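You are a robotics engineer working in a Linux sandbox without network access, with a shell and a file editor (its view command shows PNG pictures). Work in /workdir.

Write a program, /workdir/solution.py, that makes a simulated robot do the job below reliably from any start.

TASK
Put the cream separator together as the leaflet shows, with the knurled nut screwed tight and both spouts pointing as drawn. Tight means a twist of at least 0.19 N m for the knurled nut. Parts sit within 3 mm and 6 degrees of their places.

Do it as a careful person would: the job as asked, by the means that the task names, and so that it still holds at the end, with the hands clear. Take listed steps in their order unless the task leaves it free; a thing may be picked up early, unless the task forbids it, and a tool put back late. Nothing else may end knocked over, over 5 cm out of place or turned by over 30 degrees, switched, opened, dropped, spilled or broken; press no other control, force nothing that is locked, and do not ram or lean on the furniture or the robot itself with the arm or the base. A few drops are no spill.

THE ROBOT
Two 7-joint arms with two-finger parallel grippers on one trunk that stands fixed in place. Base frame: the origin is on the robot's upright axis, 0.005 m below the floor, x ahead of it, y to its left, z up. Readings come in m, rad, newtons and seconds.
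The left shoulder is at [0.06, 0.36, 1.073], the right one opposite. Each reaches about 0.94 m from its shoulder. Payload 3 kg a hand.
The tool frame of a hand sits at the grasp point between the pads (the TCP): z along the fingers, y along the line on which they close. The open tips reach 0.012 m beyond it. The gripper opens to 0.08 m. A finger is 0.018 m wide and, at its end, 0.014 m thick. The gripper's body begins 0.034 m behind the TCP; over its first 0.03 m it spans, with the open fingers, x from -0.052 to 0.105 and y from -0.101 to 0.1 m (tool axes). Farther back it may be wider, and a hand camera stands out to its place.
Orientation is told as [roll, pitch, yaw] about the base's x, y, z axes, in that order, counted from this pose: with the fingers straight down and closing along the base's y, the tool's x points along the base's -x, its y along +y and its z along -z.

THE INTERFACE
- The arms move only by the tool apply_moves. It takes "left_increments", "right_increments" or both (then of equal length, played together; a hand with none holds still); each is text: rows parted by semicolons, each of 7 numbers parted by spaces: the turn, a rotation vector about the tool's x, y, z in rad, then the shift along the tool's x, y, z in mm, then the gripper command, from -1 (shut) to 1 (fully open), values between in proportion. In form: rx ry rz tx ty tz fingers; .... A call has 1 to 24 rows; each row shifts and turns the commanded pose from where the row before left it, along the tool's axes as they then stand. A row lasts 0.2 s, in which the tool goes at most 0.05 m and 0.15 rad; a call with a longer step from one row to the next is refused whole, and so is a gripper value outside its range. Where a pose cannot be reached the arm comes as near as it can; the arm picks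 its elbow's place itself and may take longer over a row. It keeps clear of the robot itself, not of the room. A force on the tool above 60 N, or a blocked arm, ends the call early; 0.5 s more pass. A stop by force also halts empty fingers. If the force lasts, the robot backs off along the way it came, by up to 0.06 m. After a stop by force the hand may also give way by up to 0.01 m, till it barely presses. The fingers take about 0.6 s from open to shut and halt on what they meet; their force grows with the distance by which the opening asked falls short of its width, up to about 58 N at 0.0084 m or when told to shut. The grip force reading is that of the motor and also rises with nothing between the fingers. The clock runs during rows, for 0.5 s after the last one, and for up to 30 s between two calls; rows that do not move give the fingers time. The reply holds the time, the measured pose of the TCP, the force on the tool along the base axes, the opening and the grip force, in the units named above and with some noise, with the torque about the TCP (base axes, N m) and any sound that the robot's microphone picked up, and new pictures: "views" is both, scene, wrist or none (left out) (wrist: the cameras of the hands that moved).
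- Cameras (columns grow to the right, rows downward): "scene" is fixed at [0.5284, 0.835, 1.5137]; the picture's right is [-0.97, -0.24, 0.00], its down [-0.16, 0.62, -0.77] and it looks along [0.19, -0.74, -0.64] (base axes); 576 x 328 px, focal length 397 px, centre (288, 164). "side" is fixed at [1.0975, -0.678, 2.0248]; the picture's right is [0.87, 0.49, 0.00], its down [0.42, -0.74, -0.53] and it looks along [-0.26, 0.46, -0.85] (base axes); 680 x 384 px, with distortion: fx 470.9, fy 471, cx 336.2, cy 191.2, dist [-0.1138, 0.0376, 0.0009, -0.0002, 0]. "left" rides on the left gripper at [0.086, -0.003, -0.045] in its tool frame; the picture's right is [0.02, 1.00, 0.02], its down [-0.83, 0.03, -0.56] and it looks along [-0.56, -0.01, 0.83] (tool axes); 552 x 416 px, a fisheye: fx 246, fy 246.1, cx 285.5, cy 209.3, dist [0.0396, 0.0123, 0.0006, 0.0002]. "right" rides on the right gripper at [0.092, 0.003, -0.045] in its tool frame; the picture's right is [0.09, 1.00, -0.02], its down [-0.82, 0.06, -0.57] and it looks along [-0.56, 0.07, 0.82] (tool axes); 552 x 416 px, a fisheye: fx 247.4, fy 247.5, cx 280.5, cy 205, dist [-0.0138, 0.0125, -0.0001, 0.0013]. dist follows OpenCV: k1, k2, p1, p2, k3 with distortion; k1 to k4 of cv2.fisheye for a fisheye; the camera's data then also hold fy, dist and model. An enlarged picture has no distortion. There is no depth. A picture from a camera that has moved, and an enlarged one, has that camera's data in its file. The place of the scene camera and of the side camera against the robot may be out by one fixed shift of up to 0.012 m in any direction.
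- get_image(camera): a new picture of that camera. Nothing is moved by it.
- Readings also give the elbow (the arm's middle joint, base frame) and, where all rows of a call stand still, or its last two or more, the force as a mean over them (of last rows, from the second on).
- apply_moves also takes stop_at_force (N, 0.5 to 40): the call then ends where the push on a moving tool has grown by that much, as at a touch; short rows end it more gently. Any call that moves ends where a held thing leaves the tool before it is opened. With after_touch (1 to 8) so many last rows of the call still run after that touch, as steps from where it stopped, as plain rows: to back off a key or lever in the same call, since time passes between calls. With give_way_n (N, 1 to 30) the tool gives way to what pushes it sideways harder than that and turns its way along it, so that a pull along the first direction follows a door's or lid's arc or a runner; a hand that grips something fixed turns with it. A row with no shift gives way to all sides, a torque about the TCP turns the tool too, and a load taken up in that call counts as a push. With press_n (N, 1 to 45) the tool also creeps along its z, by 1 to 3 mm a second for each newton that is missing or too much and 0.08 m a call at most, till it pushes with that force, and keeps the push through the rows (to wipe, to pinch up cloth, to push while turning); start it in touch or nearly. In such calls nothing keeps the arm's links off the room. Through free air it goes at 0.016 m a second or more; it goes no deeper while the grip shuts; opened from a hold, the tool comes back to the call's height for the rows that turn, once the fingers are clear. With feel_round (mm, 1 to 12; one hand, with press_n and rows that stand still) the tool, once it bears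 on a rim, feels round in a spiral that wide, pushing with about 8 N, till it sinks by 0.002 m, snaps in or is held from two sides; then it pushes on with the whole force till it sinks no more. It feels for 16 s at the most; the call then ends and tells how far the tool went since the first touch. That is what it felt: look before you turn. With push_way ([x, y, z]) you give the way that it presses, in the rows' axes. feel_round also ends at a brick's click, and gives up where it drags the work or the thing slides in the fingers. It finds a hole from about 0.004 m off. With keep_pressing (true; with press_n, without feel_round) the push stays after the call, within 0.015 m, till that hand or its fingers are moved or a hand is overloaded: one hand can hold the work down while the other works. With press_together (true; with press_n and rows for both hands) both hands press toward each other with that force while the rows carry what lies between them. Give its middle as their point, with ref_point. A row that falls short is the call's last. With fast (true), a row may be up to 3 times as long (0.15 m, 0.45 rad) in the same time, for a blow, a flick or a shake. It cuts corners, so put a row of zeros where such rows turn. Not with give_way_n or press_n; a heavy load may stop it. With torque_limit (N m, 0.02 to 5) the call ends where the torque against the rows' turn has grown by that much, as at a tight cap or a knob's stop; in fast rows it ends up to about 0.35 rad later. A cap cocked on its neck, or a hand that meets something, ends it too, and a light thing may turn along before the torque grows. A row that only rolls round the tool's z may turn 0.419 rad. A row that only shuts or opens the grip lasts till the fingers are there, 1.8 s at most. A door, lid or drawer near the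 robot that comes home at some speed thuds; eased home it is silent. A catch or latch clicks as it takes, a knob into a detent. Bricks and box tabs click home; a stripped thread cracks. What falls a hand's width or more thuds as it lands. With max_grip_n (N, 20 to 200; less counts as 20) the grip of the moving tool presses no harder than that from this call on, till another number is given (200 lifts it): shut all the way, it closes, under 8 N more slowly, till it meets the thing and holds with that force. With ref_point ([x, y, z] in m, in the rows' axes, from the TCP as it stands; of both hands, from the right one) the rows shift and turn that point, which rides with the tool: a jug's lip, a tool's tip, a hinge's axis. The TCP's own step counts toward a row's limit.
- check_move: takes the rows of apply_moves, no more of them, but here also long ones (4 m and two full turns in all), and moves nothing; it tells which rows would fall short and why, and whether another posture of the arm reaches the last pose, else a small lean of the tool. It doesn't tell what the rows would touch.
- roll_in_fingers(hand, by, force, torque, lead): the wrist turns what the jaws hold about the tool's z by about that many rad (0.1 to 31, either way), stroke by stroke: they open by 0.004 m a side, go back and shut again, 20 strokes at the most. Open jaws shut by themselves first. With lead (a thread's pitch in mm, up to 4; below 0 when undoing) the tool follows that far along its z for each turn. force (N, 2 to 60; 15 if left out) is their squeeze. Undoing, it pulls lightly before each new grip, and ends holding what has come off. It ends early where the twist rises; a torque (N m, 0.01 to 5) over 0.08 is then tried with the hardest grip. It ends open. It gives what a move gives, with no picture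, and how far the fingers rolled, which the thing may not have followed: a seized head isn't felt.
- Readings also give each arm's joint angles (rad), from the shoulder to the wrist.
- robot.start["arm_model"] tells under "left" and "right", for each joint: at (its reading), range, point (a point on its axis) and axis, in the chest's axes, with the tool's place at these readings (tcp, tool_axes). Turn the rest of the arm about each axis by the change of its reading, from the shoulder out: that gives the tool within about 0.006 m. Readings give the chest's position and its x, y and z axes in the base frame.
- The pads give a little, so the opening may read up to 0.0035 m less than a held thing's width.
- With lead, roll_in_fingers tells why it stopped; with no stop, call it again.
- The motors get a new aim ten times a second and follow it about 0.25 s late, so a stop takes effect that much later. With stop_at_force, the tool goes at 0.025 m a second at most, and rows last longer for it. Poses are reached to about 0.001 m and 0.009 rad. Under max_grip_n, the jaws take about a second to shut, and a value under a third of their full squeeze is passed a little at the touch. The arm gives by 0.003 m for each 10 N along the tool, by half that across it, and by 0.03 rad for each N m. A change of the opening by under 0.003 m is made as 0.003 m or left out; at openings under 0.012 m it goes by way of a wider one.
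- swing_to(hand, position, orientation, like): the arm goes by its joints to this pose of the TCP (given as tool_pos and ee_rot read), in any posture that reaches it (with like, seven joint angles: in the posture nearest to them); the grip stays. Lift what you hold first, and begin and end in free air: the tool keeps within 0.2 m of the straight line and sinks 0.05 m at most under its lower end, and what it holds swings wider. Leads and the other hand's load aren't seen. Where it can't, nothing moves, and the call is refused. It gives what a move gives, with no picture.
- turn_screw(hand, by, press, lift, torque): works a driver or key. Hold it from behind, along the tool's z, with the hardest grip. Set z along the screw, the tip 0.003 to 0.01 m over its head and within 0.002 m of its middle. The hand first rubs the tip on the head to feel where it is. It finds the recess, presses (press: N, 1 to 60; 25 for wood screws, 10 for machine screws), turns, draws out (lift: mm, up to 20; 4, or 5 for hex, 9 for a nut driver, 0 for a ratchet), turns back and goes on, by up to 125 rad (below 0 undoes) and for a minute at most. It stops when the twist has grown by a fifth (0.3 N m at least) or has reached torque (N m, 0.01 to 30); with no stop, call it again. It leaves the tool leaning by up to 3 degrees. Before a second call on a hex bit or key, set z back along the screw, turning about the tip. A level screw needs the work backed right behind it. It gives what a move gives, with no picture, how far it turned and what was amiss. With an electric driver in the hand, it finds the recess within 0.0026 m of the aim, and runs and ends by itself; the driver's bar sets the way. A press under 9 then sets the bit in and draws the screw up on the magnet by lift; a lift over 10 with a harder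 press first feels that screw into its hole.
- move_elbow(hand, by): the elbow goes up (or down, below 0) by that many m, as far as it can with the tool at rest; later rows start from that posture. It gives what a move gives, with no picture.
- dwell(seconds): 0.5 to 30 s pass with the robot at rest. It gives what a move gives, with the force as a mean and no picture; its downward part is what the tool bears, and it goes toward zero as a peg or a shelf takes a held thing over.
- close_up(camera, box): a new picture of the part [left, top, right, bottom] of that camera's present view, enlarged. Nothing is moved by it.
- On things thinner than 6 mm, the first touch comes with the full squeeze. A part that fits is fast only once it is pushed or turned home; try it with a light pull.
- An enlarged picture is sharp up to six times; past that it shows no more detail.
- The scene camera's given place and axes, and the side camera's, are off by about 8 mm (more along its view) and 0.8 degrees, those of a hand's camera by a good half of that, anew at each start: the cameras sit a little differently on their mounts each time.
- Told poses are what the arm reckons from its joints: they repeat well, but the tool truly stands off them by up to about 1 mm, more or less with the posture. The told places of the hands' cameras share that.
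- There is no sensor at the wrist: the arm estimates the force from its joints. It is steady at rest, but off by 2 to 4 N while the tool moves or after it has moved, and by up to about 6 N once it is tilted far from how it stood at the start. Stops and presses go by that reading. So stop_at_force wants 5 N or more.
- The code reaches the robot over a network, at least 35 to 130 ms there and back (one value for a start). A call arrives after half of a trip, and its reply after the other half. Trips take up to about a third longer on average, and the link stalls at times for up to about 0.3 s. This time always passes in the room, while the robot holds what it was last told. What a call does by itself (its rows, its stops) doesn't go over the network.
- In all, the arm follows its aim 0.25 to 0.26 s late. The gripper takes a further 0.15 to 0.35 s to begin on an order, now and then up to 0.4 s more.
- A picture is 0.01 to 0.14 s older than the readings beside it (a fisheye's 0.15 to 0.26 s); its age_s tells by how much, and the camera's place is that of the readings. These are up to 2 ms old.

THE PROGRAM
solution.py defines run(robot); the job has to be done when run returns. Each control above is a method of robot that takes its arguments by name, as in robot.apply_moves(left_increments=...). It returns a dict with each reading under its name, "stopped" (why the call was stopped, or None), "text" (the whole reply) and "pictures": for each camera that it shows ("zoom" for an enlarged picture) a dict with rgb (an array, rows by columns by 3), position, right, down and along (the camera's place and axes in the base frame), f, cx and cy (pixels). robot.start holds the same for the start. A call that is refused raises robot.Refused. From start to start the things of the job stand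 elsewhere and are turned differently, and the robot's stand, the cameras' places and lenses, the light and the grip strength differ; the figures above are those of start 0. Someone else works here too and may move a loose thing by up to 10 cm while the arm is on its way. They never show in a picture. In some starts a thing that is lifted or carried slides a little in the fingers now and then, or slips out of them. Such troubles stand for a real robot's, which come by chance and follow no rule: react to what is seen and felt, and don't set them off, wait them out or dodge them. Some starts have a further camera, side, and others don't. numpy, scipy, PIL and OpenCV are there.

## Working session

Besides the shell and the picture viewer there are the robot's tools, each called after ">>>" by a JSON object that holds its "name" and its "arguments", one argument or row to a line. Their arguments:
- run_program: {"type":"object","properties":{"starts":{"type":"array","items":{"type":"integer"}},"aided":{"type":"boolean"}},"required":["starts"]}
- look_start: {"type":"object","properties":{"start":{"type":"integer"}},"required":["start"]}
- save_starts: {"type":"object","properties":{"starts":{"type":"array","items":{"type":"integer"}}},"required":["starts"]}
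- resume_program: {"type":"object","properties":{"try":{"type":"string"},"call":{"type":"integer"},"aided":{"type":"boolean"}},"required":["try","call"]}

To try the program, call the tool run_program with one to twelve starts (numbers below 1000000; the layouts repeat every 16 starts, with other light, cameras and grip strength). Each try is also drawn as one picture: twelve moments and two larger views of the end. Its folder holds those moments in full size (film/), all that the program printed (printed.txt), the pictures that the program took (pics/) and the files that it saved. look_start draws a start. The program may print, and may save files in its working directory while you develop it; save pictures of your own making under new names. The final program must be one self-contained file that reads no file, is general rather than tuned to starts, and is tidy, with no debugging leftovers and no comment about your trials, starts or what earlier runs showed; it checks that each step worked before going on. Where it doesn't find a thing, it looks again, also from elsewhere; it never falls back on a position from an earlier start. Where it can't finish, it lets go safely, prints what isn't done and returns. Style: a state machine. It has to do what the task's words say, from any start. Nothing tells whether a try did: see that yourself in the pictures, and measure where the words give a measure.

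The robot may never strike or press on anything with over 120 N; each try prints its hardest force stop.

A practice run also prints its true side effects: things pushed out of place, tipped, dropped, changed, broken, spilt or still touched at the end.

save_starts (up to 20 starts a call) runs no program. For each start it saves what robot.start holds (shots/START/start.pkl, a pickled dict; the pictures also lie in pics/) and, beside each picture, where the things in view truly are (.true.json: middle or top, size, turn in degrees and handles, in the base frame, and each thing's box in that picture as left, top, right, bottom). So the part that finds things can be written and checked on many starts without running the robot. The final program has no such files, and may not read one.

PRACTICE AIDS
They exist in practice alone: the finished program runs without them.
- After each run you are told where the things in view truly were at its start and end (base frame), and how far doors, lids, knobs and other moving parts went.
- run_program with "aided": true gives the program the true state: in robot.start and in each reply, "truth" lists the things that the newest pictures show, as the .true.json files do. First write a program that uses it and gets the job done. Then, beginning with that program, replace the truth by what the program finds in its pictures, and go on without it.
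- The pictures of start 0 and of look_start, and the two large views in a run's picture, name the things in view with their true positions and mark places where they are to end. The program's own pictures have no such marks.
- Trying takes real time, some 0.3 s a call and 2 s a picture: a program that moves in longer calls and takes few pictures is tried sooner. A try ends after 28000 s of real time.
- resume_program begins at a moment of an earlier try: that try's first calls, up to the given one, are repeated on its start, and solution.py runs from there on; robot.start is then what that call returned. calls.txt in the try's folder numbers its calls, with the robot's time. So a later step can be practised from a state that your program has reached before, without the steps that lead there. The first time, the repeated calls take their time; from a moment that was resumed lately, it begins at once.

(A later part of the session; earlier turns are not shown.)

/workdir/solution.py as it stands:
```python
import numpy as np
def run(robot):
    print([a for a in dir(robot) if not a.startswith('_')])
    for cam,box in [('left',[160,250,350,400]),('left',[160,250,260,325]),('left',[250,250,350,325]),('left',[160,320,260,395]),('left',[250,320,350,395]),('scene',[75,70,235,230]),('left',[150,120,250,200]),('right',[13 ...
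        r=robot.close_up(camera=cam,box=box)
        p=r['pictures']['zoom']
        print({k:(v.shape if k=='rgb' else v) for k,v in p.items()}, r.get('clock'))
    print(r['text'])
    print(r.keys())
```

```bash
cd /workdir; ls -R runs/003_start0 | head -60; cat runs/003_start0/calls.txt; python3 - <<'E'
import cv2,numpy as np,glob
fs=sorted(glob.glob('/workdir/runs/003_start0/pics/*zoom*.png'))
print(fs)
ims=[cv2.imread(f) for f in fs]
r=lambda i: ims[i][::-1,::-1]
cv2.imwrite('/workdir/dev/a.png',np.vstack([np.hstack([r(4),r(3),r(0)]),np.hstack([r(2),r(1),r(6)])]))
E
```

```text
runs/003_start0:
calls.txt
film
film.png
pics
printed.txt
solution.py

runs/003_start0/film:
00_0s.png
01_0s.png
02_0s.png
03_0s.png
04_0s.png
05_0s.png
06_0s.png
07_0s.png
08_0s.png
09_0s.png
10_0s.png
11_0s.png

runs/003_start0/pics:
000_left.json
000_left.png
000_right.json
000_right.png
000_scene.json
000_scene.png
000_side.json
000_side.png
001_zoom.json
001_zoom.png
002_zoom.json
002_zoom.png
003_zoom.json
003_zoom.png
004_zoom.json
004_zoom.png
005_zoom.json
005_zoom.png
006_zoom.json
006_zoom.png
007_zoom.json
007_zoom.png
008_zoom.json
008_zoom.png
1 0.1 s close_up
2 0.1 s close_up
3 0.1 s close_up
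4 0.2 s close_up
5 0.2 s close_up
6 0.3 s close_up
7 0.3 s close_up
8 0.4 s close_up
['/workdir/runs/003_start0/pics/001_zoom.png', '/workdir/runs/003_start0/pics/002_zoom.png', '/workdir/runs/003_start0/pics/003_zoom.png', '/workdir/runs/003_start0/pics/004_zoom.png', '/workdir/runs/003_start0/pics/005_zoom.png', '/workdir/runs/003_start0/pics/006_zoom.png', '/workdir/runs/003_start0/pics/007_zoom.png', '/workdir/runs/003_start0/pics/008_zoom.png']
```

View /workdir/dev/a.png

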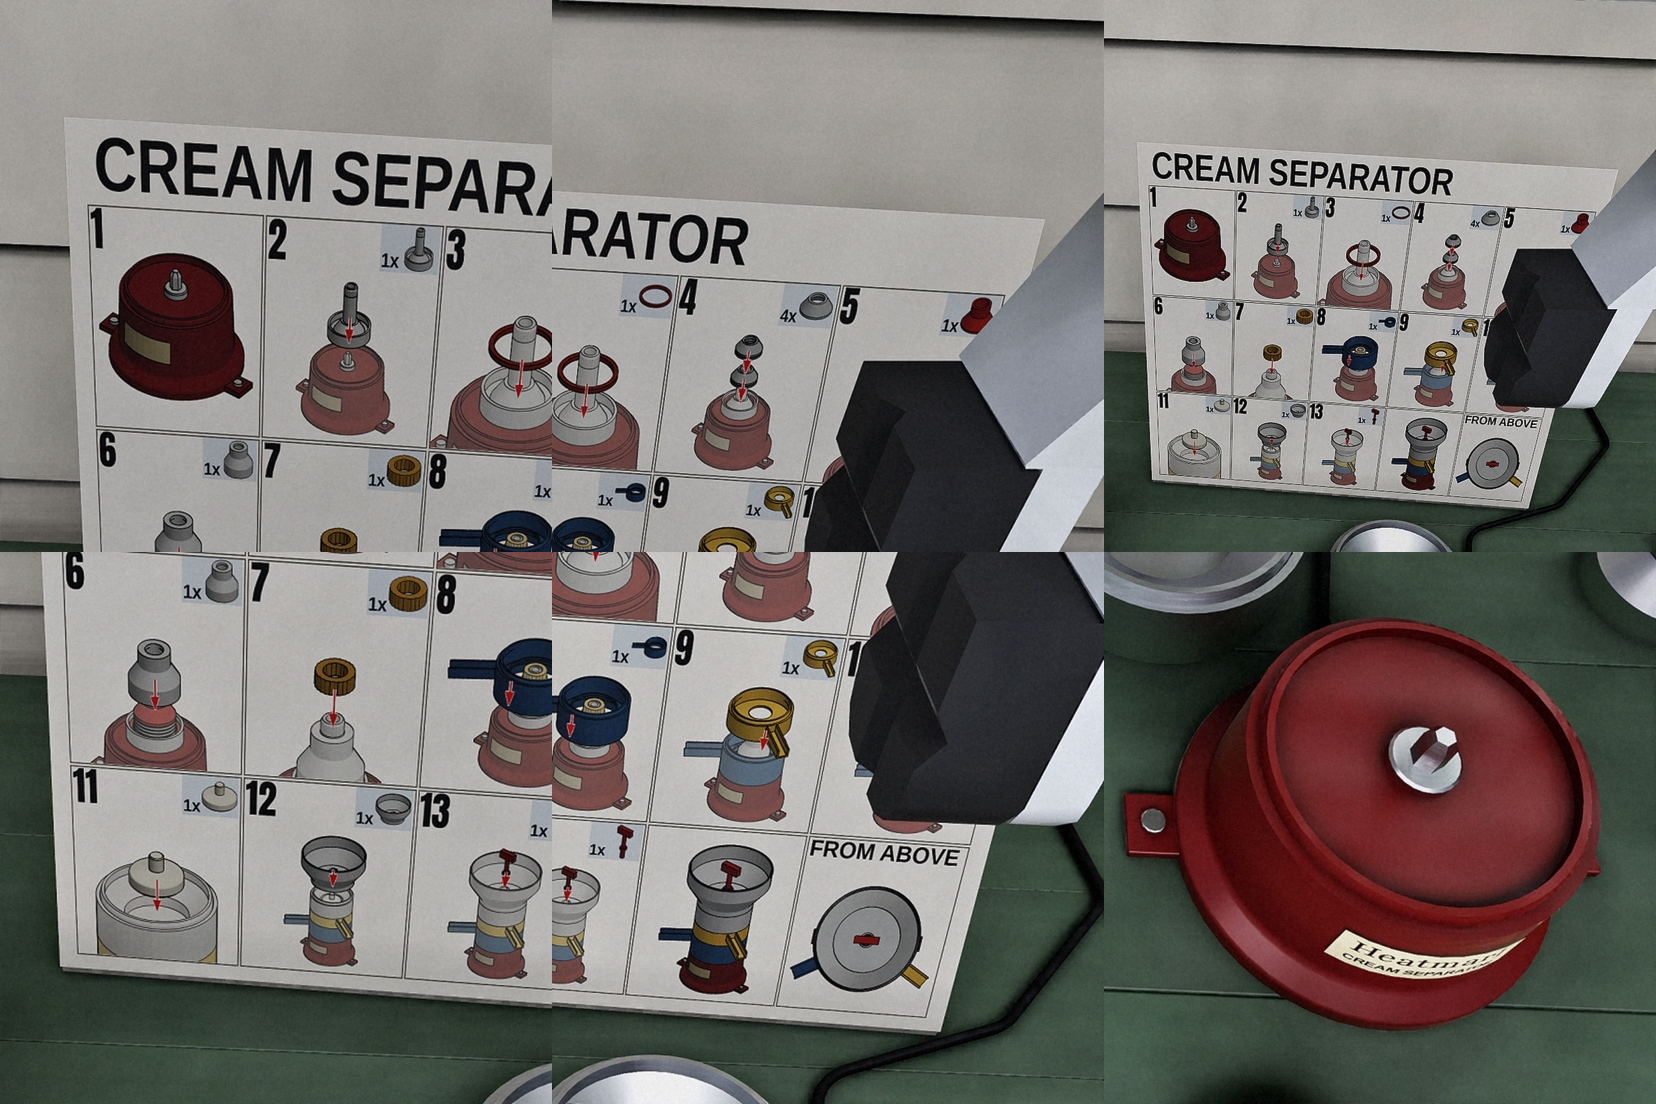

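View /workdir/runs/003_start0/film.png

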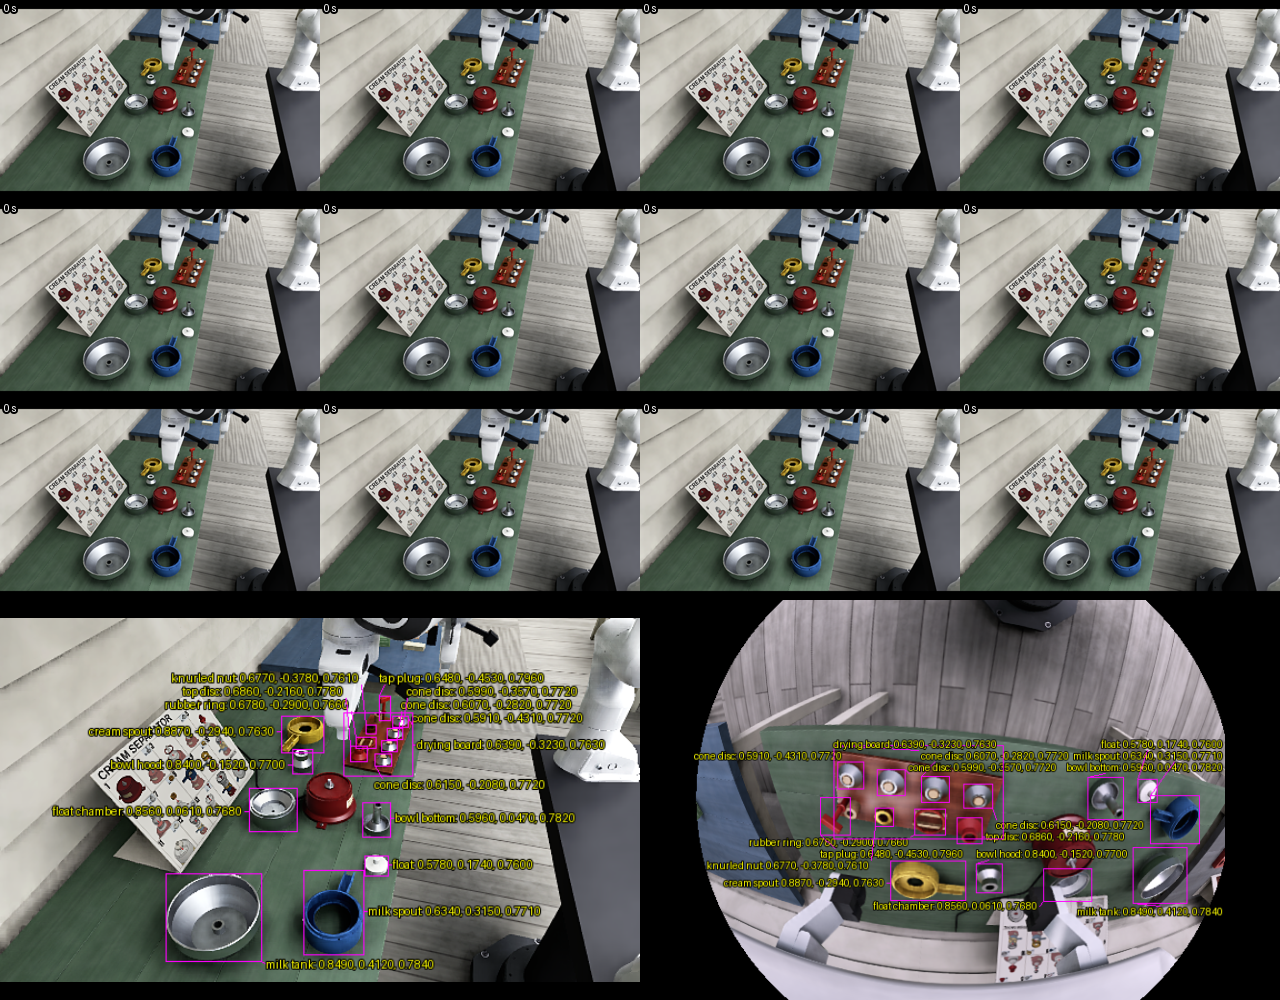

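```bash
cd /workdir; cat > dev/lib0.py <<'E'
import numpy as np, cv2, pickle, time
from scipy.spatial.transform import Rotation as Rot
R0=np.diag([-1.,1.,-1.])
def rz(a): return Rot.from_rotvec([0,0,a]).as_matrix()
def ry(a): return Rot.from_rotvec([0,a,0]).as_matrix()
def rx(a): return Rot.from_rotvec([a,0,0]).as_matrix()
def down(yaw,tilt=0.): return rz(yaw)@ry(tilt)@R0
def project(p,X):
    X=np.atleast_2d(X)-p['position']
    x,y,z=X@p['right'],X@p['down'],X@p['along']
    fy=p.get('fy',p['f'])
    if p.get('model')=='fisheye':
        r=np.hypot(x,y)+1e-12; t=np.arctan2(r,z); k=p['dist']
        d=t*(1+k[0]*t**2+k[1]*t**4+k[2]*t**6+k[3]*t**8)
        a,b=d*x/r,d*y/r
    else:
        a,b=x/z,y/z
        if p.get('model')=='radial':
            k=p['dist']; r2=a*a+b*b; g=1+k[0]*r2+k[1]*r2**2+k[4]*r2**3
            a,b=a*g+2*k[2]*a*b+k[3]*(r2+2*a*a), b*g+k[2]*(r2+2*b*b)+2*k[3]*a*b
    return np.stack([p['cx']+p['f']*a,p['cy']+fy*b],-1)
class Rig:
    def __init__(s,robot):
        s.r=robot; s.st=dict(robot.start); s.grip={'left':1.,'right':1.}; s.truth={}
        s.cams={}; s.mount={}; s.saved=[]
        s.note(robot.start)
        for h in ('left','right'):
            if h not in s.cams: s.note(robot.get_image(camera=h))
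    def note(s,r):
        s.st.update(r)
        if r.get('truth'):
            s.things=r['truth']['things'] if isinstance(r['truth'],dict) else r['truth']
            for t in s.things: s.truth[t['name']]=t
        for c,p in r.get('pictures',{}).items():
            s.cams[c]=p
            if c in('left','right') and c+'_tool_pos' in s.st and c not in s.mount:
                P,R=s.pose(c)
                s.mount[c]=dict(p,position=R.T@(p['position']-P),right=R.T@p['right'],down=R.T@p['down'],along=R.T@p['along'])
        return r
    def pose(s,h):
        return np.array(s.st[h+'_tool_pos']),Rot.from_euler('xyz',s.st[h+'_ee_rot']).as_matrix()@R0
    def cam(s,c):
        if c not in s.mount: return s.cams[c]
        P,R=s.pose(c); m=s.mount[c]
        return dict(m,position=P+R@m['position'],right=R@m['right'],down=R@m['down'],along=R@m['along'])
    def rows(s,h,way,step=0.04,turn=0.13):
        P,R=s.pose(h); out=[]
        for Q,S in way:
            Q=P if Q is None else np.array(Q,float); S=R if S is None else S
            rv=Rot.from_matrix(R.T@S).as_rotvec()
            n=int(max(1,np.ceil(np.linalg.norm(Q-P)/step),np.ceil(np.linalg.norm(rv)/turn)))
            for i in range(n):
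                Ri=R@Rot.from_rotvec(rv*i/n).as_matrix()
                out.append(list(rv/n)+list(Ri.T@(Q-P)/n*1000)+[s.grip[h]])
            P,R=Q,S
        return out
    def play(s,h,rows,**kw):
        for i in range(0,len(rows),24):
            r=s.note(s.r.apply_moves(**{h+'_increments':'; '.join(' '.join('%.5f'%v for v in row) for row in rows[i:i+24])},**kw))
            if r['stopped']: break
        return r
    def go(s,h,Q=None,S=None,step=0.04,turn=0.13,**kw):
        return s.play(h,s.rows(h,[(Q,S)],step,turn),**kw)
    def fingers(s,h,w,n=1,**kw):
        s.grip[h]=float(np.clip(w/0.04-1,-1,1))
        return s.play(h,[[0]*6+[s.grip[h]]]*n,**kw)
    def show(s,h,tag=''):
        print(tag,'t',s.st['clock'],s.st[h+'_tool_pos'],s.st[h+'_ee_rot'],'F',s.st[h+'_wrist_force'],'T',s.st[h+'_torque'],'o',s.st[h+'_opening'],s.st[h+'_grip_force'],s.st['stopped'])
    def zoom(s,c,X,rad,tag=''):
        p=s.cam(c); u,v=project(p,np.array(X,float))[0]
        w=p['f']*rad/np.linalg.norm(np.array(X)-p['position'])
        H,W=p['rgb'].shape[:2]
        box=[int(max(0,u-w)),int(max(0,v-w)),int(min(W,u+w)),int(min(H,v+w))]
        r=s.r.close_up(camera=c,box=box); z=r['pictures']['zoom']
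        if r.get('truth'):
            s.things=r['truth']['things'] if isinstance(r['truth'],dict) else r['truth']
            for t in s.things: s.truth[t['name']]=t
        z=dict(z,tag=tag,cam=c,truth=r.get('truth'),pose=s.pose(c) if c in s.mount else None)
        s.saved.append(z); return z
    def dump(s,name='pics.pkl'):
        pickle.dump(s.saved,open(name,'wb'))
    def view(s,h,X,dist,yaw=0.,tilt=0.):
        S=down(yaw,tilt); m=s.mount[h]
        return np.array(X)-S@(m['position']+dist*m['along']),S
E
cat > dev/e1.py <<'E'
def run(robot):
    g=Rig(robot)
    print(type(robot.start['truth']))
    T=dict(g.truth)
    base=np.array([0.712,-0.02,0.82])
    t0=time.time()
    for h,names in (('right',['cone disc','top disc','rubber ring','knurled nut','tap plug','bowl hood','cream spout']),('left',['bowl bottom','float','milk spout','float chamber','milk tank'])):
        home=g.pose(h)
        for n in names:
            X=np.array(T[n]['centre']); rad=max(T[n].get('size',[0.06]))*0.62
            P,S=g.view(h,X,0.24)
            r=g.go(h,P,S); g.show(h,n); print('   aim',P.round(4),time.time()-t0)
            g.zoom(h,X,rad,n)
            P,S=g.view(h,X,0.24,tilt=0.55)
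            r=g.go(h,P,S); g.show(h,n); print('   aim',P.round(4),time.time()-t0)
            g.zoom(h,X,rad,n)
        g.go(h,*home)
    print(r['text'])
    g.dump()
E
cat dev/lib0.py dev/e1.py > solution.py
```

```text
(no output)
```

>>> {"name": "run_program", "arguments": {
  "starts": [0],
  "aided": true
}}

```text
start 0: the program ran to its end; ended at 49 s after 50 calls; force stops 0; side effects: none; picture: runs/004_start0/film.png
truly, at the start (base frame, m): bowl bottom middle [0.596, 0.047, 0.782], turned -91.0 degrees; rubber ring middle [0.678, -0.29, 0.766]; cone disc middle [0.615, -0.208, 0.772], turned -163.0 degrees; cone disc middle [0.607, -0.282, 0.772], turned -16.0 degrees; cone disc middle [0.599, -0.357, 0.772], turned -140.0 degrees; cone disc middle [0.591, -0.431, 0.772], turned -45.0 degrees; top disc middle [0.686, -0.216, 0.778], turned -99.0 degrees; bowl hood middle [0.84, -0.152, 0.77], turned -92.0 degrees; milk spout middle [0.634, 0.315, 0.771], turned -94.0 degrees; cream spout middle [0.887, -0.294, 0.763], turned 75.0 degrees; float chamber middle [0.856, 0.061, 0.768], turned -142.0 degrees; float middle [0.578, 0.174, 0.76], turned -109.0 degrees; milk tank middle [0.849, 0.412, 0.784], turned -86.0 degrees; tap plug middle [0.648, -0.453, 0.796], turned -130.0 degrees; knurled nut middle [0.677, -0.378, 0.761], turned 103.0 degrees; drying board middle [0.639, -0.323, 0.763], turned -96.0 degrees
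truly, at the end (base frame, m): bowl bottom middle [0.596, 0.047, 0.782], turned -91.0 degrees; rubber ring middle [0.678, -0.29, 0.766]; cone disc middle [0.615, -0.208, 0.772], turned -163.0 degrees; cone disc middle [0.607, -0.282, 0.772], turned -16.0 degrees; cone disc middle [0.599, -0.357, 0.772], turned -140.0 degrees; cone disc middle [0.591, -0.431, 0.772], turned -45.0 degrees; top disc middle [0.686, -0.216, 0.778], turned -99.0 degrees; bowl hood middle [0.84, -0.152, 0.77], turned -92.0 degrees; milk spout middle [0.634, 0.315, 0.771], turned -94.0 degrees; cream spout middle [0.887, -0.294, 0.763], turned 75.0 degrees; float chamber middle [0.856, 0.061, 0.768], turned -142.0 degrees; float middle [0.578, 0.174, 0.76], turned -109.0 degrees; milk tank middle [0.849, 0.412, 0.784], turned -86.0 degrees; tap plug middle [0.648, -0.453, 0.796], turned -130.0 degrees; knurled nut middle [0.677, -0.378, 0.761], turned 103.0 degrees; drying board middle [0.639, -0.323, 0.763], turned -96.0 degrees
.26, 0.08] o 0.08 0.1 None
   aim [0.5482 0.052  0.9365] 27.75425434112549
bowl bottom t 31.8 [0.6361, 0.0512, 0.9392] [0.004, 0.552, -0.002] F [2.3, -1.0, 2.5] T [0.01, 0.08, 0.0] o 0.08 0.1 None
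   aim [0.636  0.052  0.9387] 29.521446704864502
float t 33.7 [0.5297, 0.1792, 0.913] [-0.007, -0.002, 0.0] F [2.0, -0.2, 1.6] T [0.05, 0.26, 0.01] o 0.08 0.1 None
   aim [0.5302 0.179  0.9145] 31.27685809135437
float t 35.5 [0.6188, 0.179, 0.9169] [0.007, 0.553, 0.004] F [1.0, -0.7, 2.6] T [-0.08, -0.07, 0.11] o 0.08 0.1 None
   aim [0.618  0.179  0.9167] 32.9293417930603
milk spout t 37.9 [0.5865, 0.3192, 0.9243] [-0.002, -0.003, 0.003] F [0.7, -1.4, 2.2] T [-0.02, 0.21, -0.06] o 0.08 0.0 None
   aim [0.5862 0.32   0.9255] 35.062294721603394
milk spout t 39.5 [0.6738, 0.3194, 0.9288] [-0.002, 0.553, -0.009] F [0.4, -0.7, 2.2] T [-0.07, 0.05, 0.07] o 0.08 0.1 None
   aim [0.674  0.32   0.9277] 36.66086006164551
float chamber t 41.8 [0.8095, 0.0673, 0.921] [0.002, -0.002, 0.009] F [-1.1, -0.4, 0.7] T [0.05, -0.01, 0.12] o 0.08 0.1 None
   aim [0.8082 0.066  0.9225] 38.64514207839966
float chamber t 43.3 [0.8092, 0.0677, 0.9229] [0.0, -0.002, 0.007] F [1.4, 0.0, 0.8] T [0.01, 0.26, 0.07] o 0.08 0.0 None
   aim [0.896  0.066  0.9247] 40.22992944717407
milk tank t 45.8 [0.801, 0.416, 0.9383] [-0.003, -0.003, -0.003] F [1.4, -3.5, 2.0] T [0.33, 0.24, -0.07] o 0.08 0.1 None
   aim [0.8012 0.417  0.9385] 42.25283360481262
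milk tank t 46.9 [0.8259, 0.4168, 0.9385] [0.005, 0.153, -0.001] F [0.6, -1.3, 1.4] T [0.11, 0.19, 0.0] o 0.08 0.1 None
   aim [0.889  0.417  0.9407] 43.59484100341797
clock: 46.9
left_tool_pos: [0.8259, 0.4168, 0.9385]
left_ee_rot: [0.005, 0.153, -0.001]
left_wrist_force: [0.6, -1.3, 1.4]
left_torque: [0.11, 0.19, 0.0]
left_opening: 0.08
left_grip_force: 0.1
left_joint angles: [-0.065, 1.126, -0.016, 0.602, -0.002, 1.567, -0.075]
left_elbow: [0.38, 0.3819, 1.135]
left hand out of reach, approached as far as the arm can: row 2 (row 2: the arm is stretched; short by 0.011 m and 0.07 rad)
right_tool_pos: [0.4897, -0.2557, 1.0498]
right_ee_rot: [-0.003, 0.002, -0.004]
right_wrist_force: [0.5, -1.8, 2.1]
right_torque: [0.22, -0.21, 0.2]
right_opening: 0.08
right_grip_force: 0.0
right_joint angles: [0.162, -0.29, 0.073, 2.443, 0.023, 0.99, 0.223]
right_elbow: [0.0482, -0.3561, 1.3991]
left joints allow a turn about the tool's z of: [3.665, -2.269]
chest position: [-0.0001, 0.0, 1.0728]
chest axes: [[1.0, 0.0, 0.0002], [0.0, 1.0, 0.0], [-0.0002, 0.0, 1.0]]
```

```bash
cd /workdir; ls runs/004_start0; head -30 runs/004_start0/printed.txt; cat > dev/mont.py <<'E'
import cv2,numpy as np,glob,sys
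def mont(ims,cols=3,size=552,out='/workdir/dev/a.png',tags=None):
    o=[]
    for i,im in enumerate(ims):
        k=size/max(im.shape[:2]); im=cv2.resize(im,None,fx=k,fy=k,interpolation=cv2.INTER_AREA if k<1 else cv2.INTER_CUBIC)
        c=np.zeros((size,size,3),np.uint8); c[:im.shape[0],:im.shape[1]]=im[:size,:size]
        if tags: cv2.putText(c,str(tags[i]),(4,14),0,0.5,(0,255,255),1)
        o.append(c)
    while len(o)%cols: o.append(o[0]*0)
    cv2.imwrite(out,np.vstack([np.hstack(o[i:i+cols]) for i in range(0,len(o),cols)]))
if __name__=='__main__':
    d=glob.glob(f'/workdir/runs/{sys.argv[1]}_*')[0]
    fs=sorted(glob.glob(d+'/pics/*zoom*.png'))
    idx=eval(sys.argv[2]); cols=int(sys.argv[3]) if len(sys.argv)>3 else 3; size=int(sys.argv[4]) if len(sys.argv)>4 else 552
    print(len(fs)); idx=[i for i in idx if i<len(fs)]
    mont([cv2.imread(fs[i])[::-1,::-1].copy() for i in idx],cols,size,tags=[f'{i} '+fs[i].split('/')[-1] for i in idx])
E
python3 dev/mont.py 004 "range(12)" 4 480; cp dev/a.png dev/b.png;  python3 dev/mont.py 004 "range(12,24)" 4 480
```

```text
calls.txt
film
film.png
pics
pics.pkl
printed.txt
solution.py
<class 'list'>
cone disc t 1.8 [0.5475, -0.4503, 0.9261] [0.002, 0.002, 0.002] F [0.5, 0.2, 1.3] T [-0.05, -0.09, 0.2] o 0.08 0.0 None
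   aim [ 0.5477 -0.4502  0.926 ] 1.2372310161590576
cone disc t 3.4 [0.635, -0.4506, 0.9261] [-0.004, 0.548, -0.001] F [-1.6, 1.0, 1.3] T [-0.05, -0.06, 0.41] o 0.08 0.1 None
   aim [ 0.6346 -0.4502  0.9259] 2.8505771160125732
top disc t 5.2 [0.6436, -0.2353, 0.932] [0.0, 0.004, -0.002] F [-0.1, -1.4, -0.4] T [0.21, -0.06, 0.14] o 0.08 0.0 None
   aim [ 0.6427 -0.2352  0.932 ] 4.495854139328003
top disc t 6.9 [0.7299, -0.2345, 0.9324] [0.003, 0.546, 0.005] F [-0.8, 1.4, 0.1] T [0.02, 0.01, 0.27] o 0.08 0.0 None
   aim [ 0.7296 -0.2352  0.9319] 6.316795587539673
rubber ring t 8.9 [0.634, -0.309, 0.9206] [-0.004, 0.0, -0.003] F [2.6, -0.3, 1.4] T [0.17, 0.3, 0.16] o 0.08 0.0 None
   aim [ 0.6347 -0.3092  0.92  ] 8.03544807434082
rubber ring t 10.8 [0.7213, -0.3096, 0.9197] [0.002, 0.553, 0.0] F [-1.8, 0.7, 0.9] T [-0.04, -0.21, 0.27] o 0.08 0.0 None
   aim [ 0.7216 -0.3092  0.9199] 9.855785608291626
knurled nut t 13.2 [0.6347, -0.3953, 0.9144] [0.002, 0.0, 0.004] F [1.2, -1.0, 0.0] T [-0.05, 0.18, 0.1] o 0.08 0.1 None
   aim [ 0.6337 -0.3972  0.915 ] 12.096184968948364
knurled nut t 15.6 [0.7201, -0.3987, 0.9154] [-0.007, 0.546, -0.007] F [0.1, 2.2, -0.2] T [-0.03, -0.05, 0.45] o 0.08 0.0 None
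   aim [ 0.7206 -0.3972  0.9149] 14.16854977607727
tap plug t 17.4 [0.6036, -0.4727, 0.95] [0.004, 0.0, 0.0] F [1.7, 0.3, 0.2] T [-0.12, 0.1, 0.13] o 0.08 0.1 None
   aim [ 0.6047 -0.4722  0.95  ] 15.852644205093384
tap plug t 19.0 [0.6925, -0.4722, 0.9513] [0.0, 0.55, -0.002] F [-2.5, 0.4, 1.9] T [-0.12, -0.23, 0.11] o 0.08 0.1 None
   aim [ 0.6916 -0.4722  0.9499] 17.59209370613098
bowl hood t 21.2 [0.7963, -0.1712, 0.9231] [0.0, 0.005, 0.0] F [0.8, -1.2, 0.6] T [0.08, 0.08, 0.05] o 0.08 0.0 None
   aim [ 0.7967 -0.1712  0.924 ] 19.54074716567993
bowl hood t 22.4 [0.8152, -0.1705, 0.9235] [0.002, 0.122, 0.003] F [0.4, -0.4, 0.8] T [0.0, 0.01, 0.16] o 0.08 0.2 None
   aim [ 0.8836 -0.1712  0.9239] 20.891077518463135
cream spout t 23.9 [0.8441, -0.3143, 0.9164] [-0.004, 0.002, 0.0] F [-0.2, 0.3, 0.3] T [-0.06, 0.03, 0.18] o 0.08 0.1 None
   aim [ 0.8437 -0.3132  0.917 ] 22.516332149505615
cream spout t 25.0 [0.8519, -0.3137, 0.9168] [0.002, 0.052, 0.0] F [1.0, -0.4, 0.5] T [-0.03, 0.16, 0.0] o 0.08 0.1 None
   aim [ 0.9306 -0.3132  0.9169] 23.97677707672119
bowl bottom t 30.1 [0.5479, 0.0519, 0.937] [0.0, -0.002, 0.003] F [2.5, -1.3, 0.6] T [0.17, 0.26, 0.08] o 0.08 0.1 None
24
24
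```

View /workdir/dev/b.png

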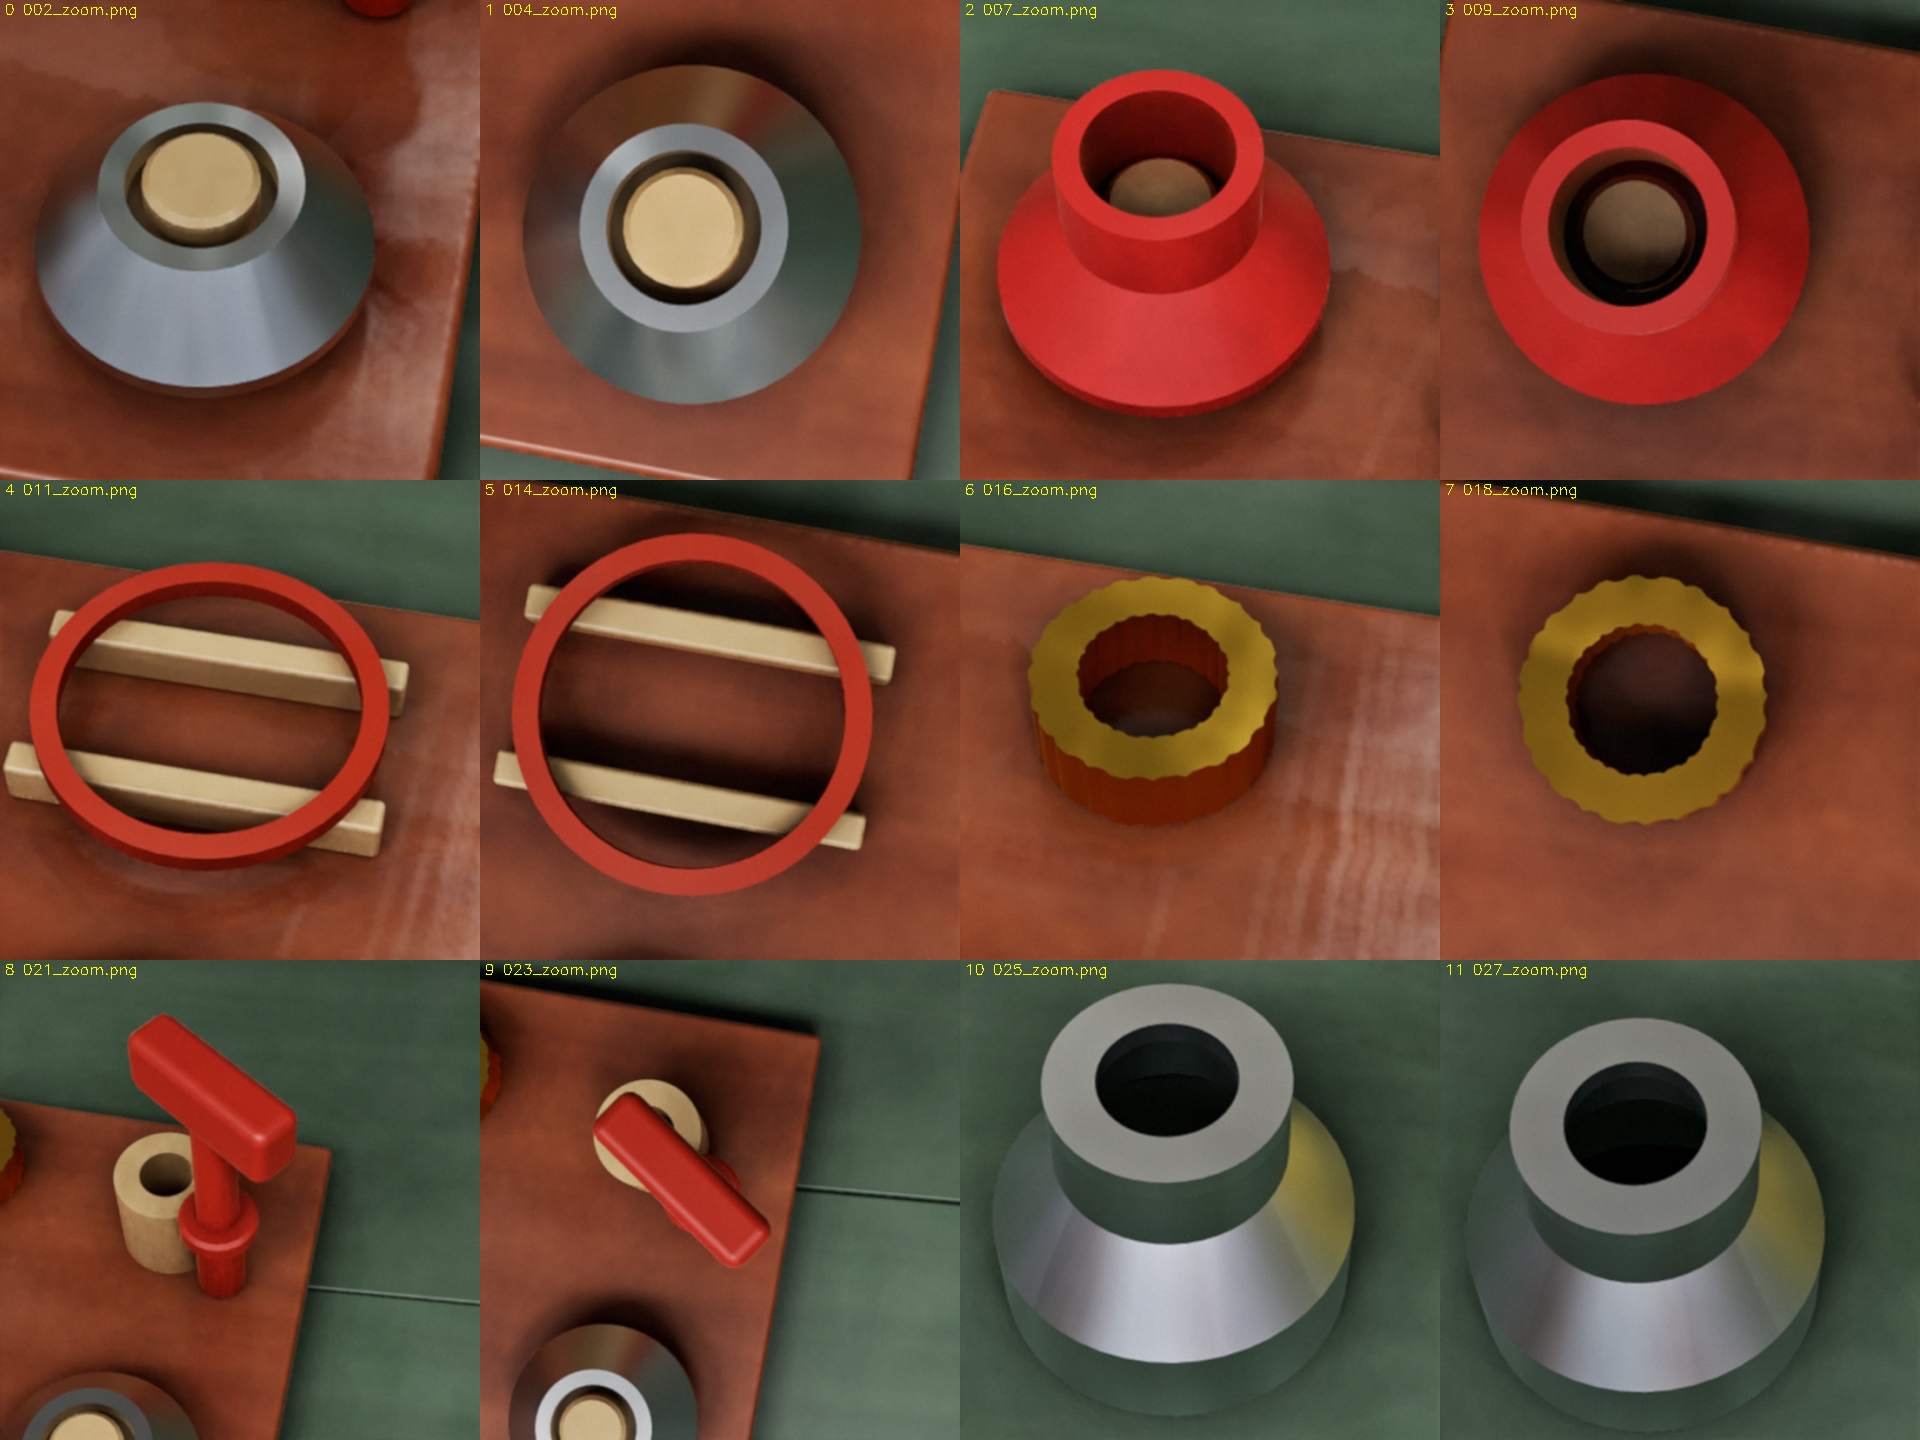

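View /workdir/dev/a.png

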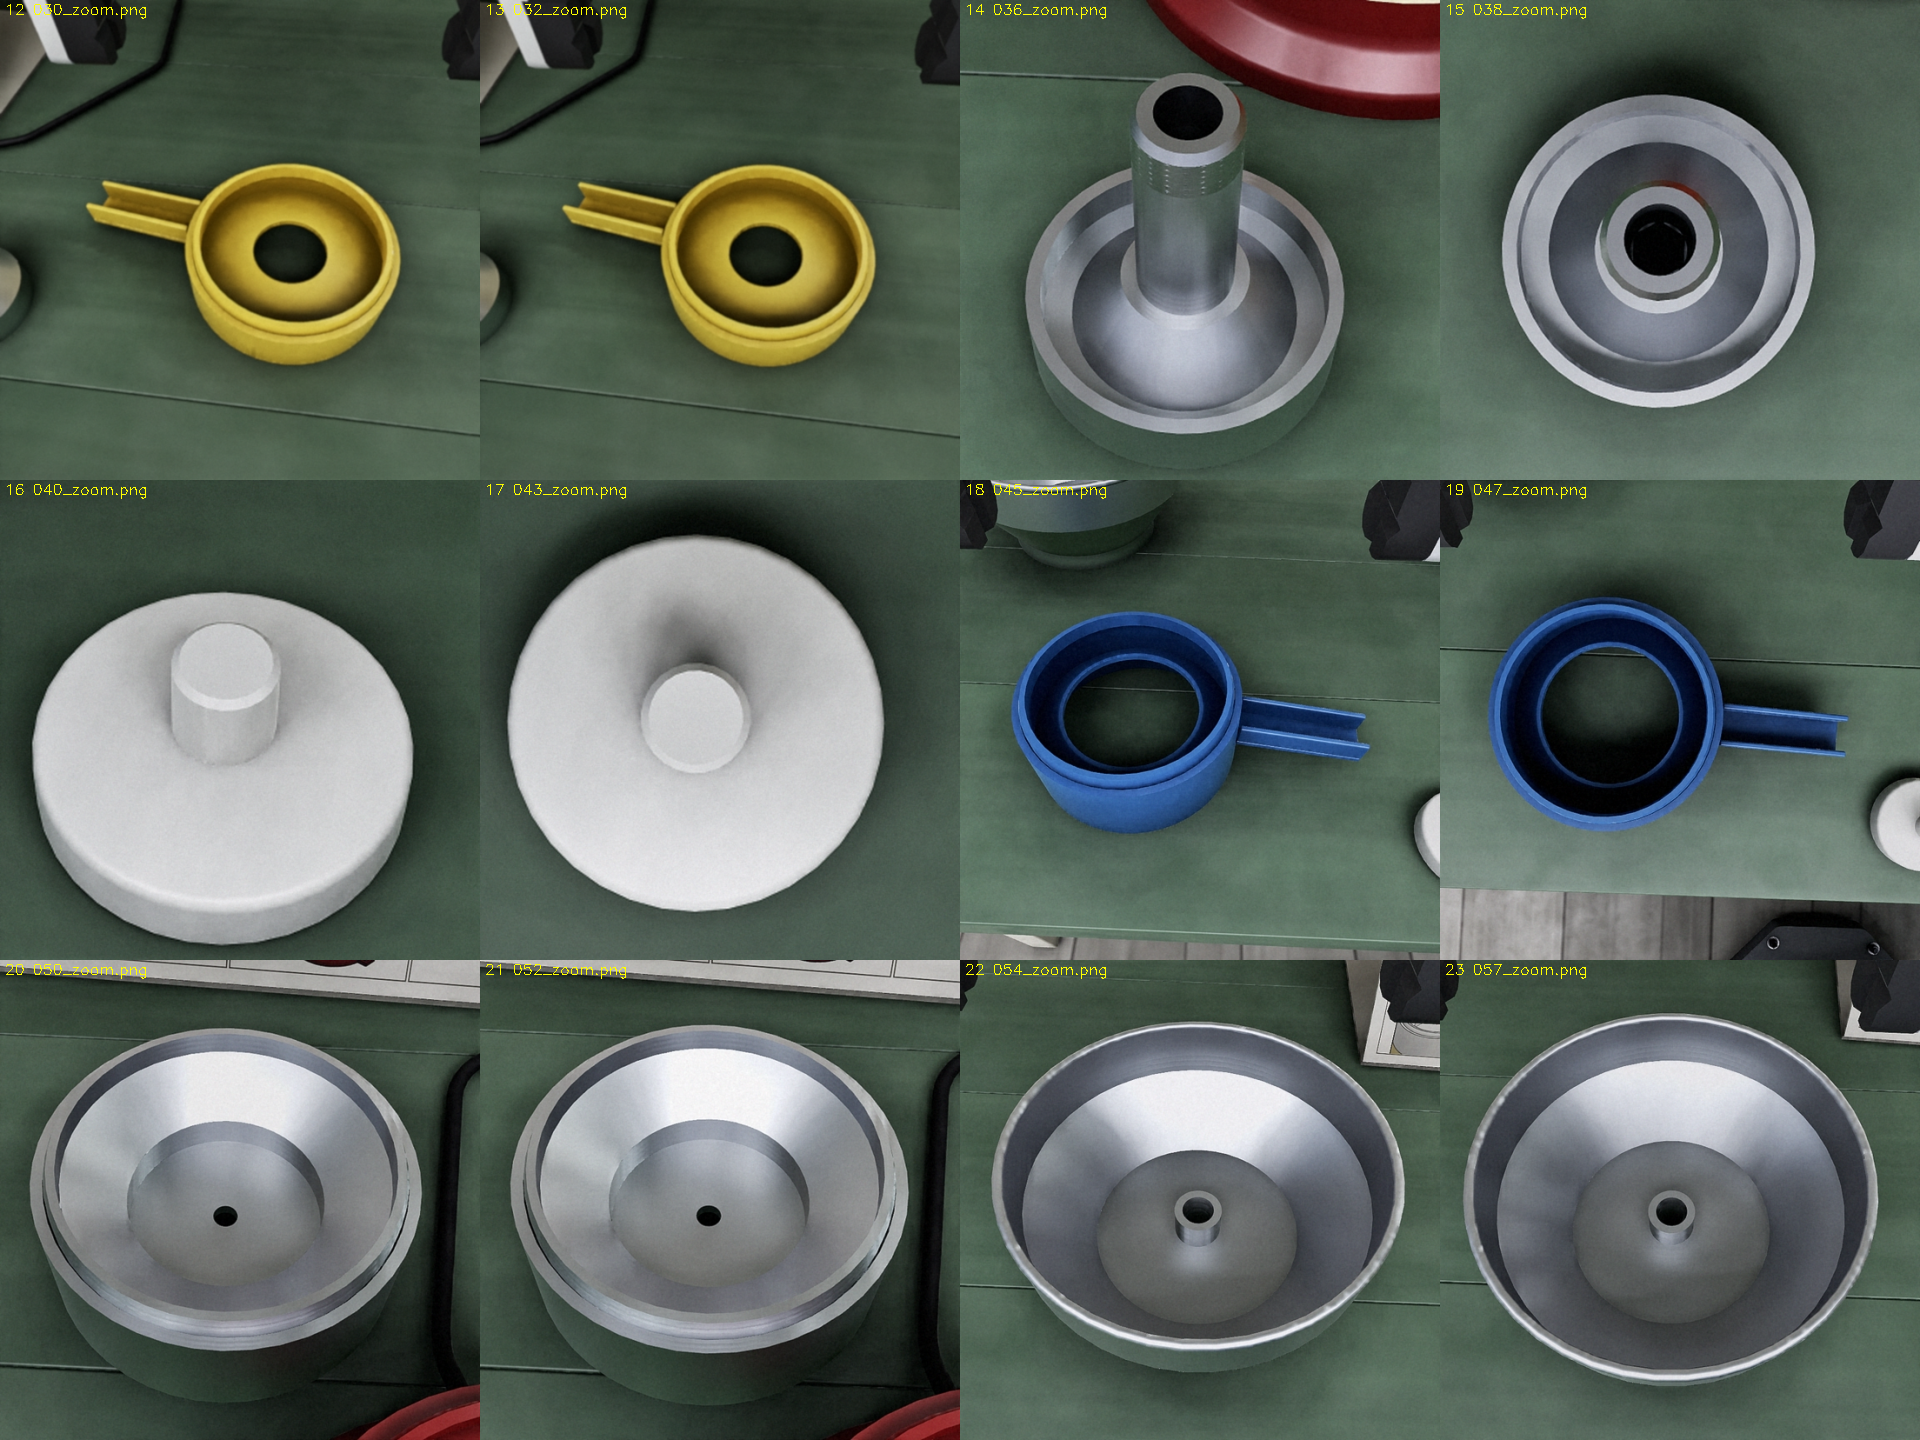

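```bash
cd /workdir; python3 - <<'E'
import json,glob,numpy as np
D={}
for s in range(16):
    T={}
    for f in glob.glob(f'shots/{s}/pics/*.true.json'):
        for t in json.load(open(f))['things']:
            T[t['name']]=t
    print(s,'scale %.3f'%(T['drying board']['size'][0]/0.3),'table',T['milk tank']['foot_top_z'][0],'board',T['drying board']['centre'][:2],T['drying board']['yaw'],' '.join(f"{n.split()[0][:2]}{n.split()[-1][:2]} {T[n]['centre'][0]:.2f},{T[n]['centre'][1]:.2f},{T[n]['yaw']:.0f}" for n in ['bowl bottom','bowl hood','milk spout','cream spout','float chamber','float','milk tank','tap plug']), [T[n].get('tilt') for n in T if T[n].get('tilt')])
E
cat > dev/e2.py <<'E'
def run(robot):
    g=Rig(robot)
    for h,y in (('left',0.22),('right',-0.28)):
        S=down(0,0.42); P=np.array([0.58,y,1.27])-S@g.mount[h]['position']
        g.go(h,P,S); g.show(h)
    for h in ('left','right'):
        r=g.note(robot.get_image(camera=h)); g.saved.append(dict(r['pictures'][h],cam=h,pose=g.pose(h),truth=r['truth']))
    g.dump()
E
cat dev/lib0.py dev/e2.py > solution.py
```

```text
0 scale 0.997 table 0.745 board [0.639, -0.323] -96.0 bobo 0.60,0.05,-91 boho 0.84,-0.15,-92 misp 0.63,0.32,-94 crsp 0.89,-0.29,75 flch 0.86,0.06,-142 flfl 0.58,0.17,-109 mita 0.85,0.41,-86 tapl 0.65,-0.45,-130 []
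1 scale 1.050 table 0.748 board [0.666, -0.243] -80.0 bobo 0.60,0.01,-122 boho 0.89,-0.08,-118 misp 0.84,0.41,-124 crsp 0.88,-0.23,90 flch 0.85,0.12,-118 flfl 0.61,0.09,-50 mita 0.65,0.32,-128 tapl 0.72,-0.35,161 []
2 scale 1.073 table 0.746 board [0.677, -0.179] -72.0 bobo 0.83,-0.00,-68 boho 0.57,0.14,-101 misp 0.73,0.51,-84 crsp 0.90,-0.23,132 flch 0.80,0.23,-120 flfl 0.66,0.21,-92 mita 0.57,0.40,-77 tapl 0.75,-0.26,52 []
3 scale 0.953 table 0.748 board [0.616, -0.282] -98.0 bobo 0.81,-0.12,-103 boho 0.68,0.06,-52 misp 0.62,0.26,-74 crsp 0.82,-0.27,73 flch 0.80,0.17,-70 flfl 0.58,0.09,-98 mita 0.82,0.36,-99 tapl 0.65,-0.38,-48 []
4 scale 0.953 table 0.731 board [0.624, -0.27] -91.0 bobo 0.80,-0.15,-74 boho 0.60,-0.04,-68 misp 0.86,-0.32,-55 crsp 0.65,0.30,57 flch 0.79,0.11,-65 flfl 0.67,0.10,-91 mita 0.78,0.29,-94 tapl 0.66,-0.36,159 []
5 scale 0.923 table 0.749 board [0.519, -0.465] -96.0 bobo 0.75,-0.28,-137 boho 0.59,-0.06,-100 misp 0.66,0.17,-125 crsp 0.78,-0.48,54 flch 0.84,0.00,-124 flfl 0.69,-0.01,-90 mita 0.84,0.18,-91 tapl 0.57,-0.56,147 []
6 scale 0.923 table 0.749 board [0.67, -0.225] -78.0 bobo 0.85,-0.06,-55 boho 0.61,-0.02,-109 misp 0.62,0.29,-104 crsp 0.92,-0.23,73 flch 0.80,0.18,-70 flfl 0.60,0.07,-88 mita 0.78,0.33,-99 tapl 0.72,-0.32,-174 []
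7 scale 0.983 table 0.737 board [0.593, -0.331] -114.0 bobo 0.86,-0.28,-91 boho 0.61,-0.05,-117 misp 0.78,-0.44,112 crsp 0.87,0.26,84 flch 0.86,0.06,-121 flfl 0.67,-0.01,-122 mita 0.70,0.19,-105 tapl 0.57,-0.43,-61 []
8 scale 1.080 table 0.74 board [0.633, -0.302] -90.0 bobo 0.85,-0.15,-122 boho 0.60,0.09,-71 misp 0.62,0.32,-88 crsp 0.89,-0.29,79 flch 0.87,0.16,-102 flfl 0.72,0.14,-98 mita 0.85,0.41,-69 tapl 0.68,-0.40,34 []
9 scale 0.983 table 0.737 board [0.658, -0.157] -85.0 bobo 0.85,-0.04,-94 boho 0.62,0.17,-90 misp 0.83,-0.17,152 crsp 0.58,0.43,-94 flch 0.84,0.17,-107 flfl 0.64,0.31,-88 mita 0.77,0.45,-83 tapl 0.70,-0.28,149 []
10 scale 1.063 table 0.734 board [0.668, -0.422] -84.0 bobo 0.91,-0.18,-136 boho 0.64,-0.08,-53 misp 0.83,-0.35,-62 crsp 0.67,0.21,50 flch 0.86,0.06,-98 flfl 0.65,0.01,-95 mita 0.84,0.23,-80 tapl 0.71,-0.56,-43 []
11 scale 1.057 table 0.749 board [0.667, -0.231] -78.0 bobo 0.58,0.01,-79 boho 0.86,-0.01,-116 misp 0.91,-0.16,70 crsp 0.59,0.38,-55 flch 0.78,0.20,-78 flfl 0.58,0.12,-118 mita 0.79,0.42,-61 tapl 0.72,-0.36,-67 []
12 scale 0.953 table 0.748 board [0.576, -0.37] -97.0 bobo 0.85,-0.15,-83 boho 0.72,0.10,-88 misp 0.68,0.25,-110 crsp 0.78,-0.35,88 flch 0.85,0.00,-91 flfl 0.57,-0.06,-133 mita 0.86,0.29,-82 tapl 0.60,-0.46,-125 []
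13 scale 1.007 table 0.747 board [0.601, -0.335] -102.0 bobo 0.83,-0.20,-113 boho 0.58,-0.03,-114 misp 0.68,0.24,-108 crsp 0.85,-0.36,99 flch 0.83,0.02,-72 flfl 0.68,0.01,-101 mita 0.88,0.25,-95 tapl 0.60,-0.44,-40 []
14 scale 1.003 table 0.735 board [0.581, -0.412] -99.0 bobo 0.58,-0.14,-142 boho 0.80,-0.33,-111 misp 0.65,0.16,-100 crsp 0.81,-0.48,110 flch 0.81,0.00,-70 flfl 0.60,0.00,-121 mita 0.84,0.16,-124 tapl 0.60,-0.53,-161 []
15 scale 1.030 table 0.746 board [0.652, -0.245] -83.0 bobo 0.83,-0.00,-87 boho 0.58,0.04,-101 misp 0.85,-0.27,68 crsp 0.57,0.37,-95 flch 0.75,0.22,-68 flfl 0.61,0.21,-79 mita 0.75,0.40,-94 tapl 0.72,-0.33,-175 []
```

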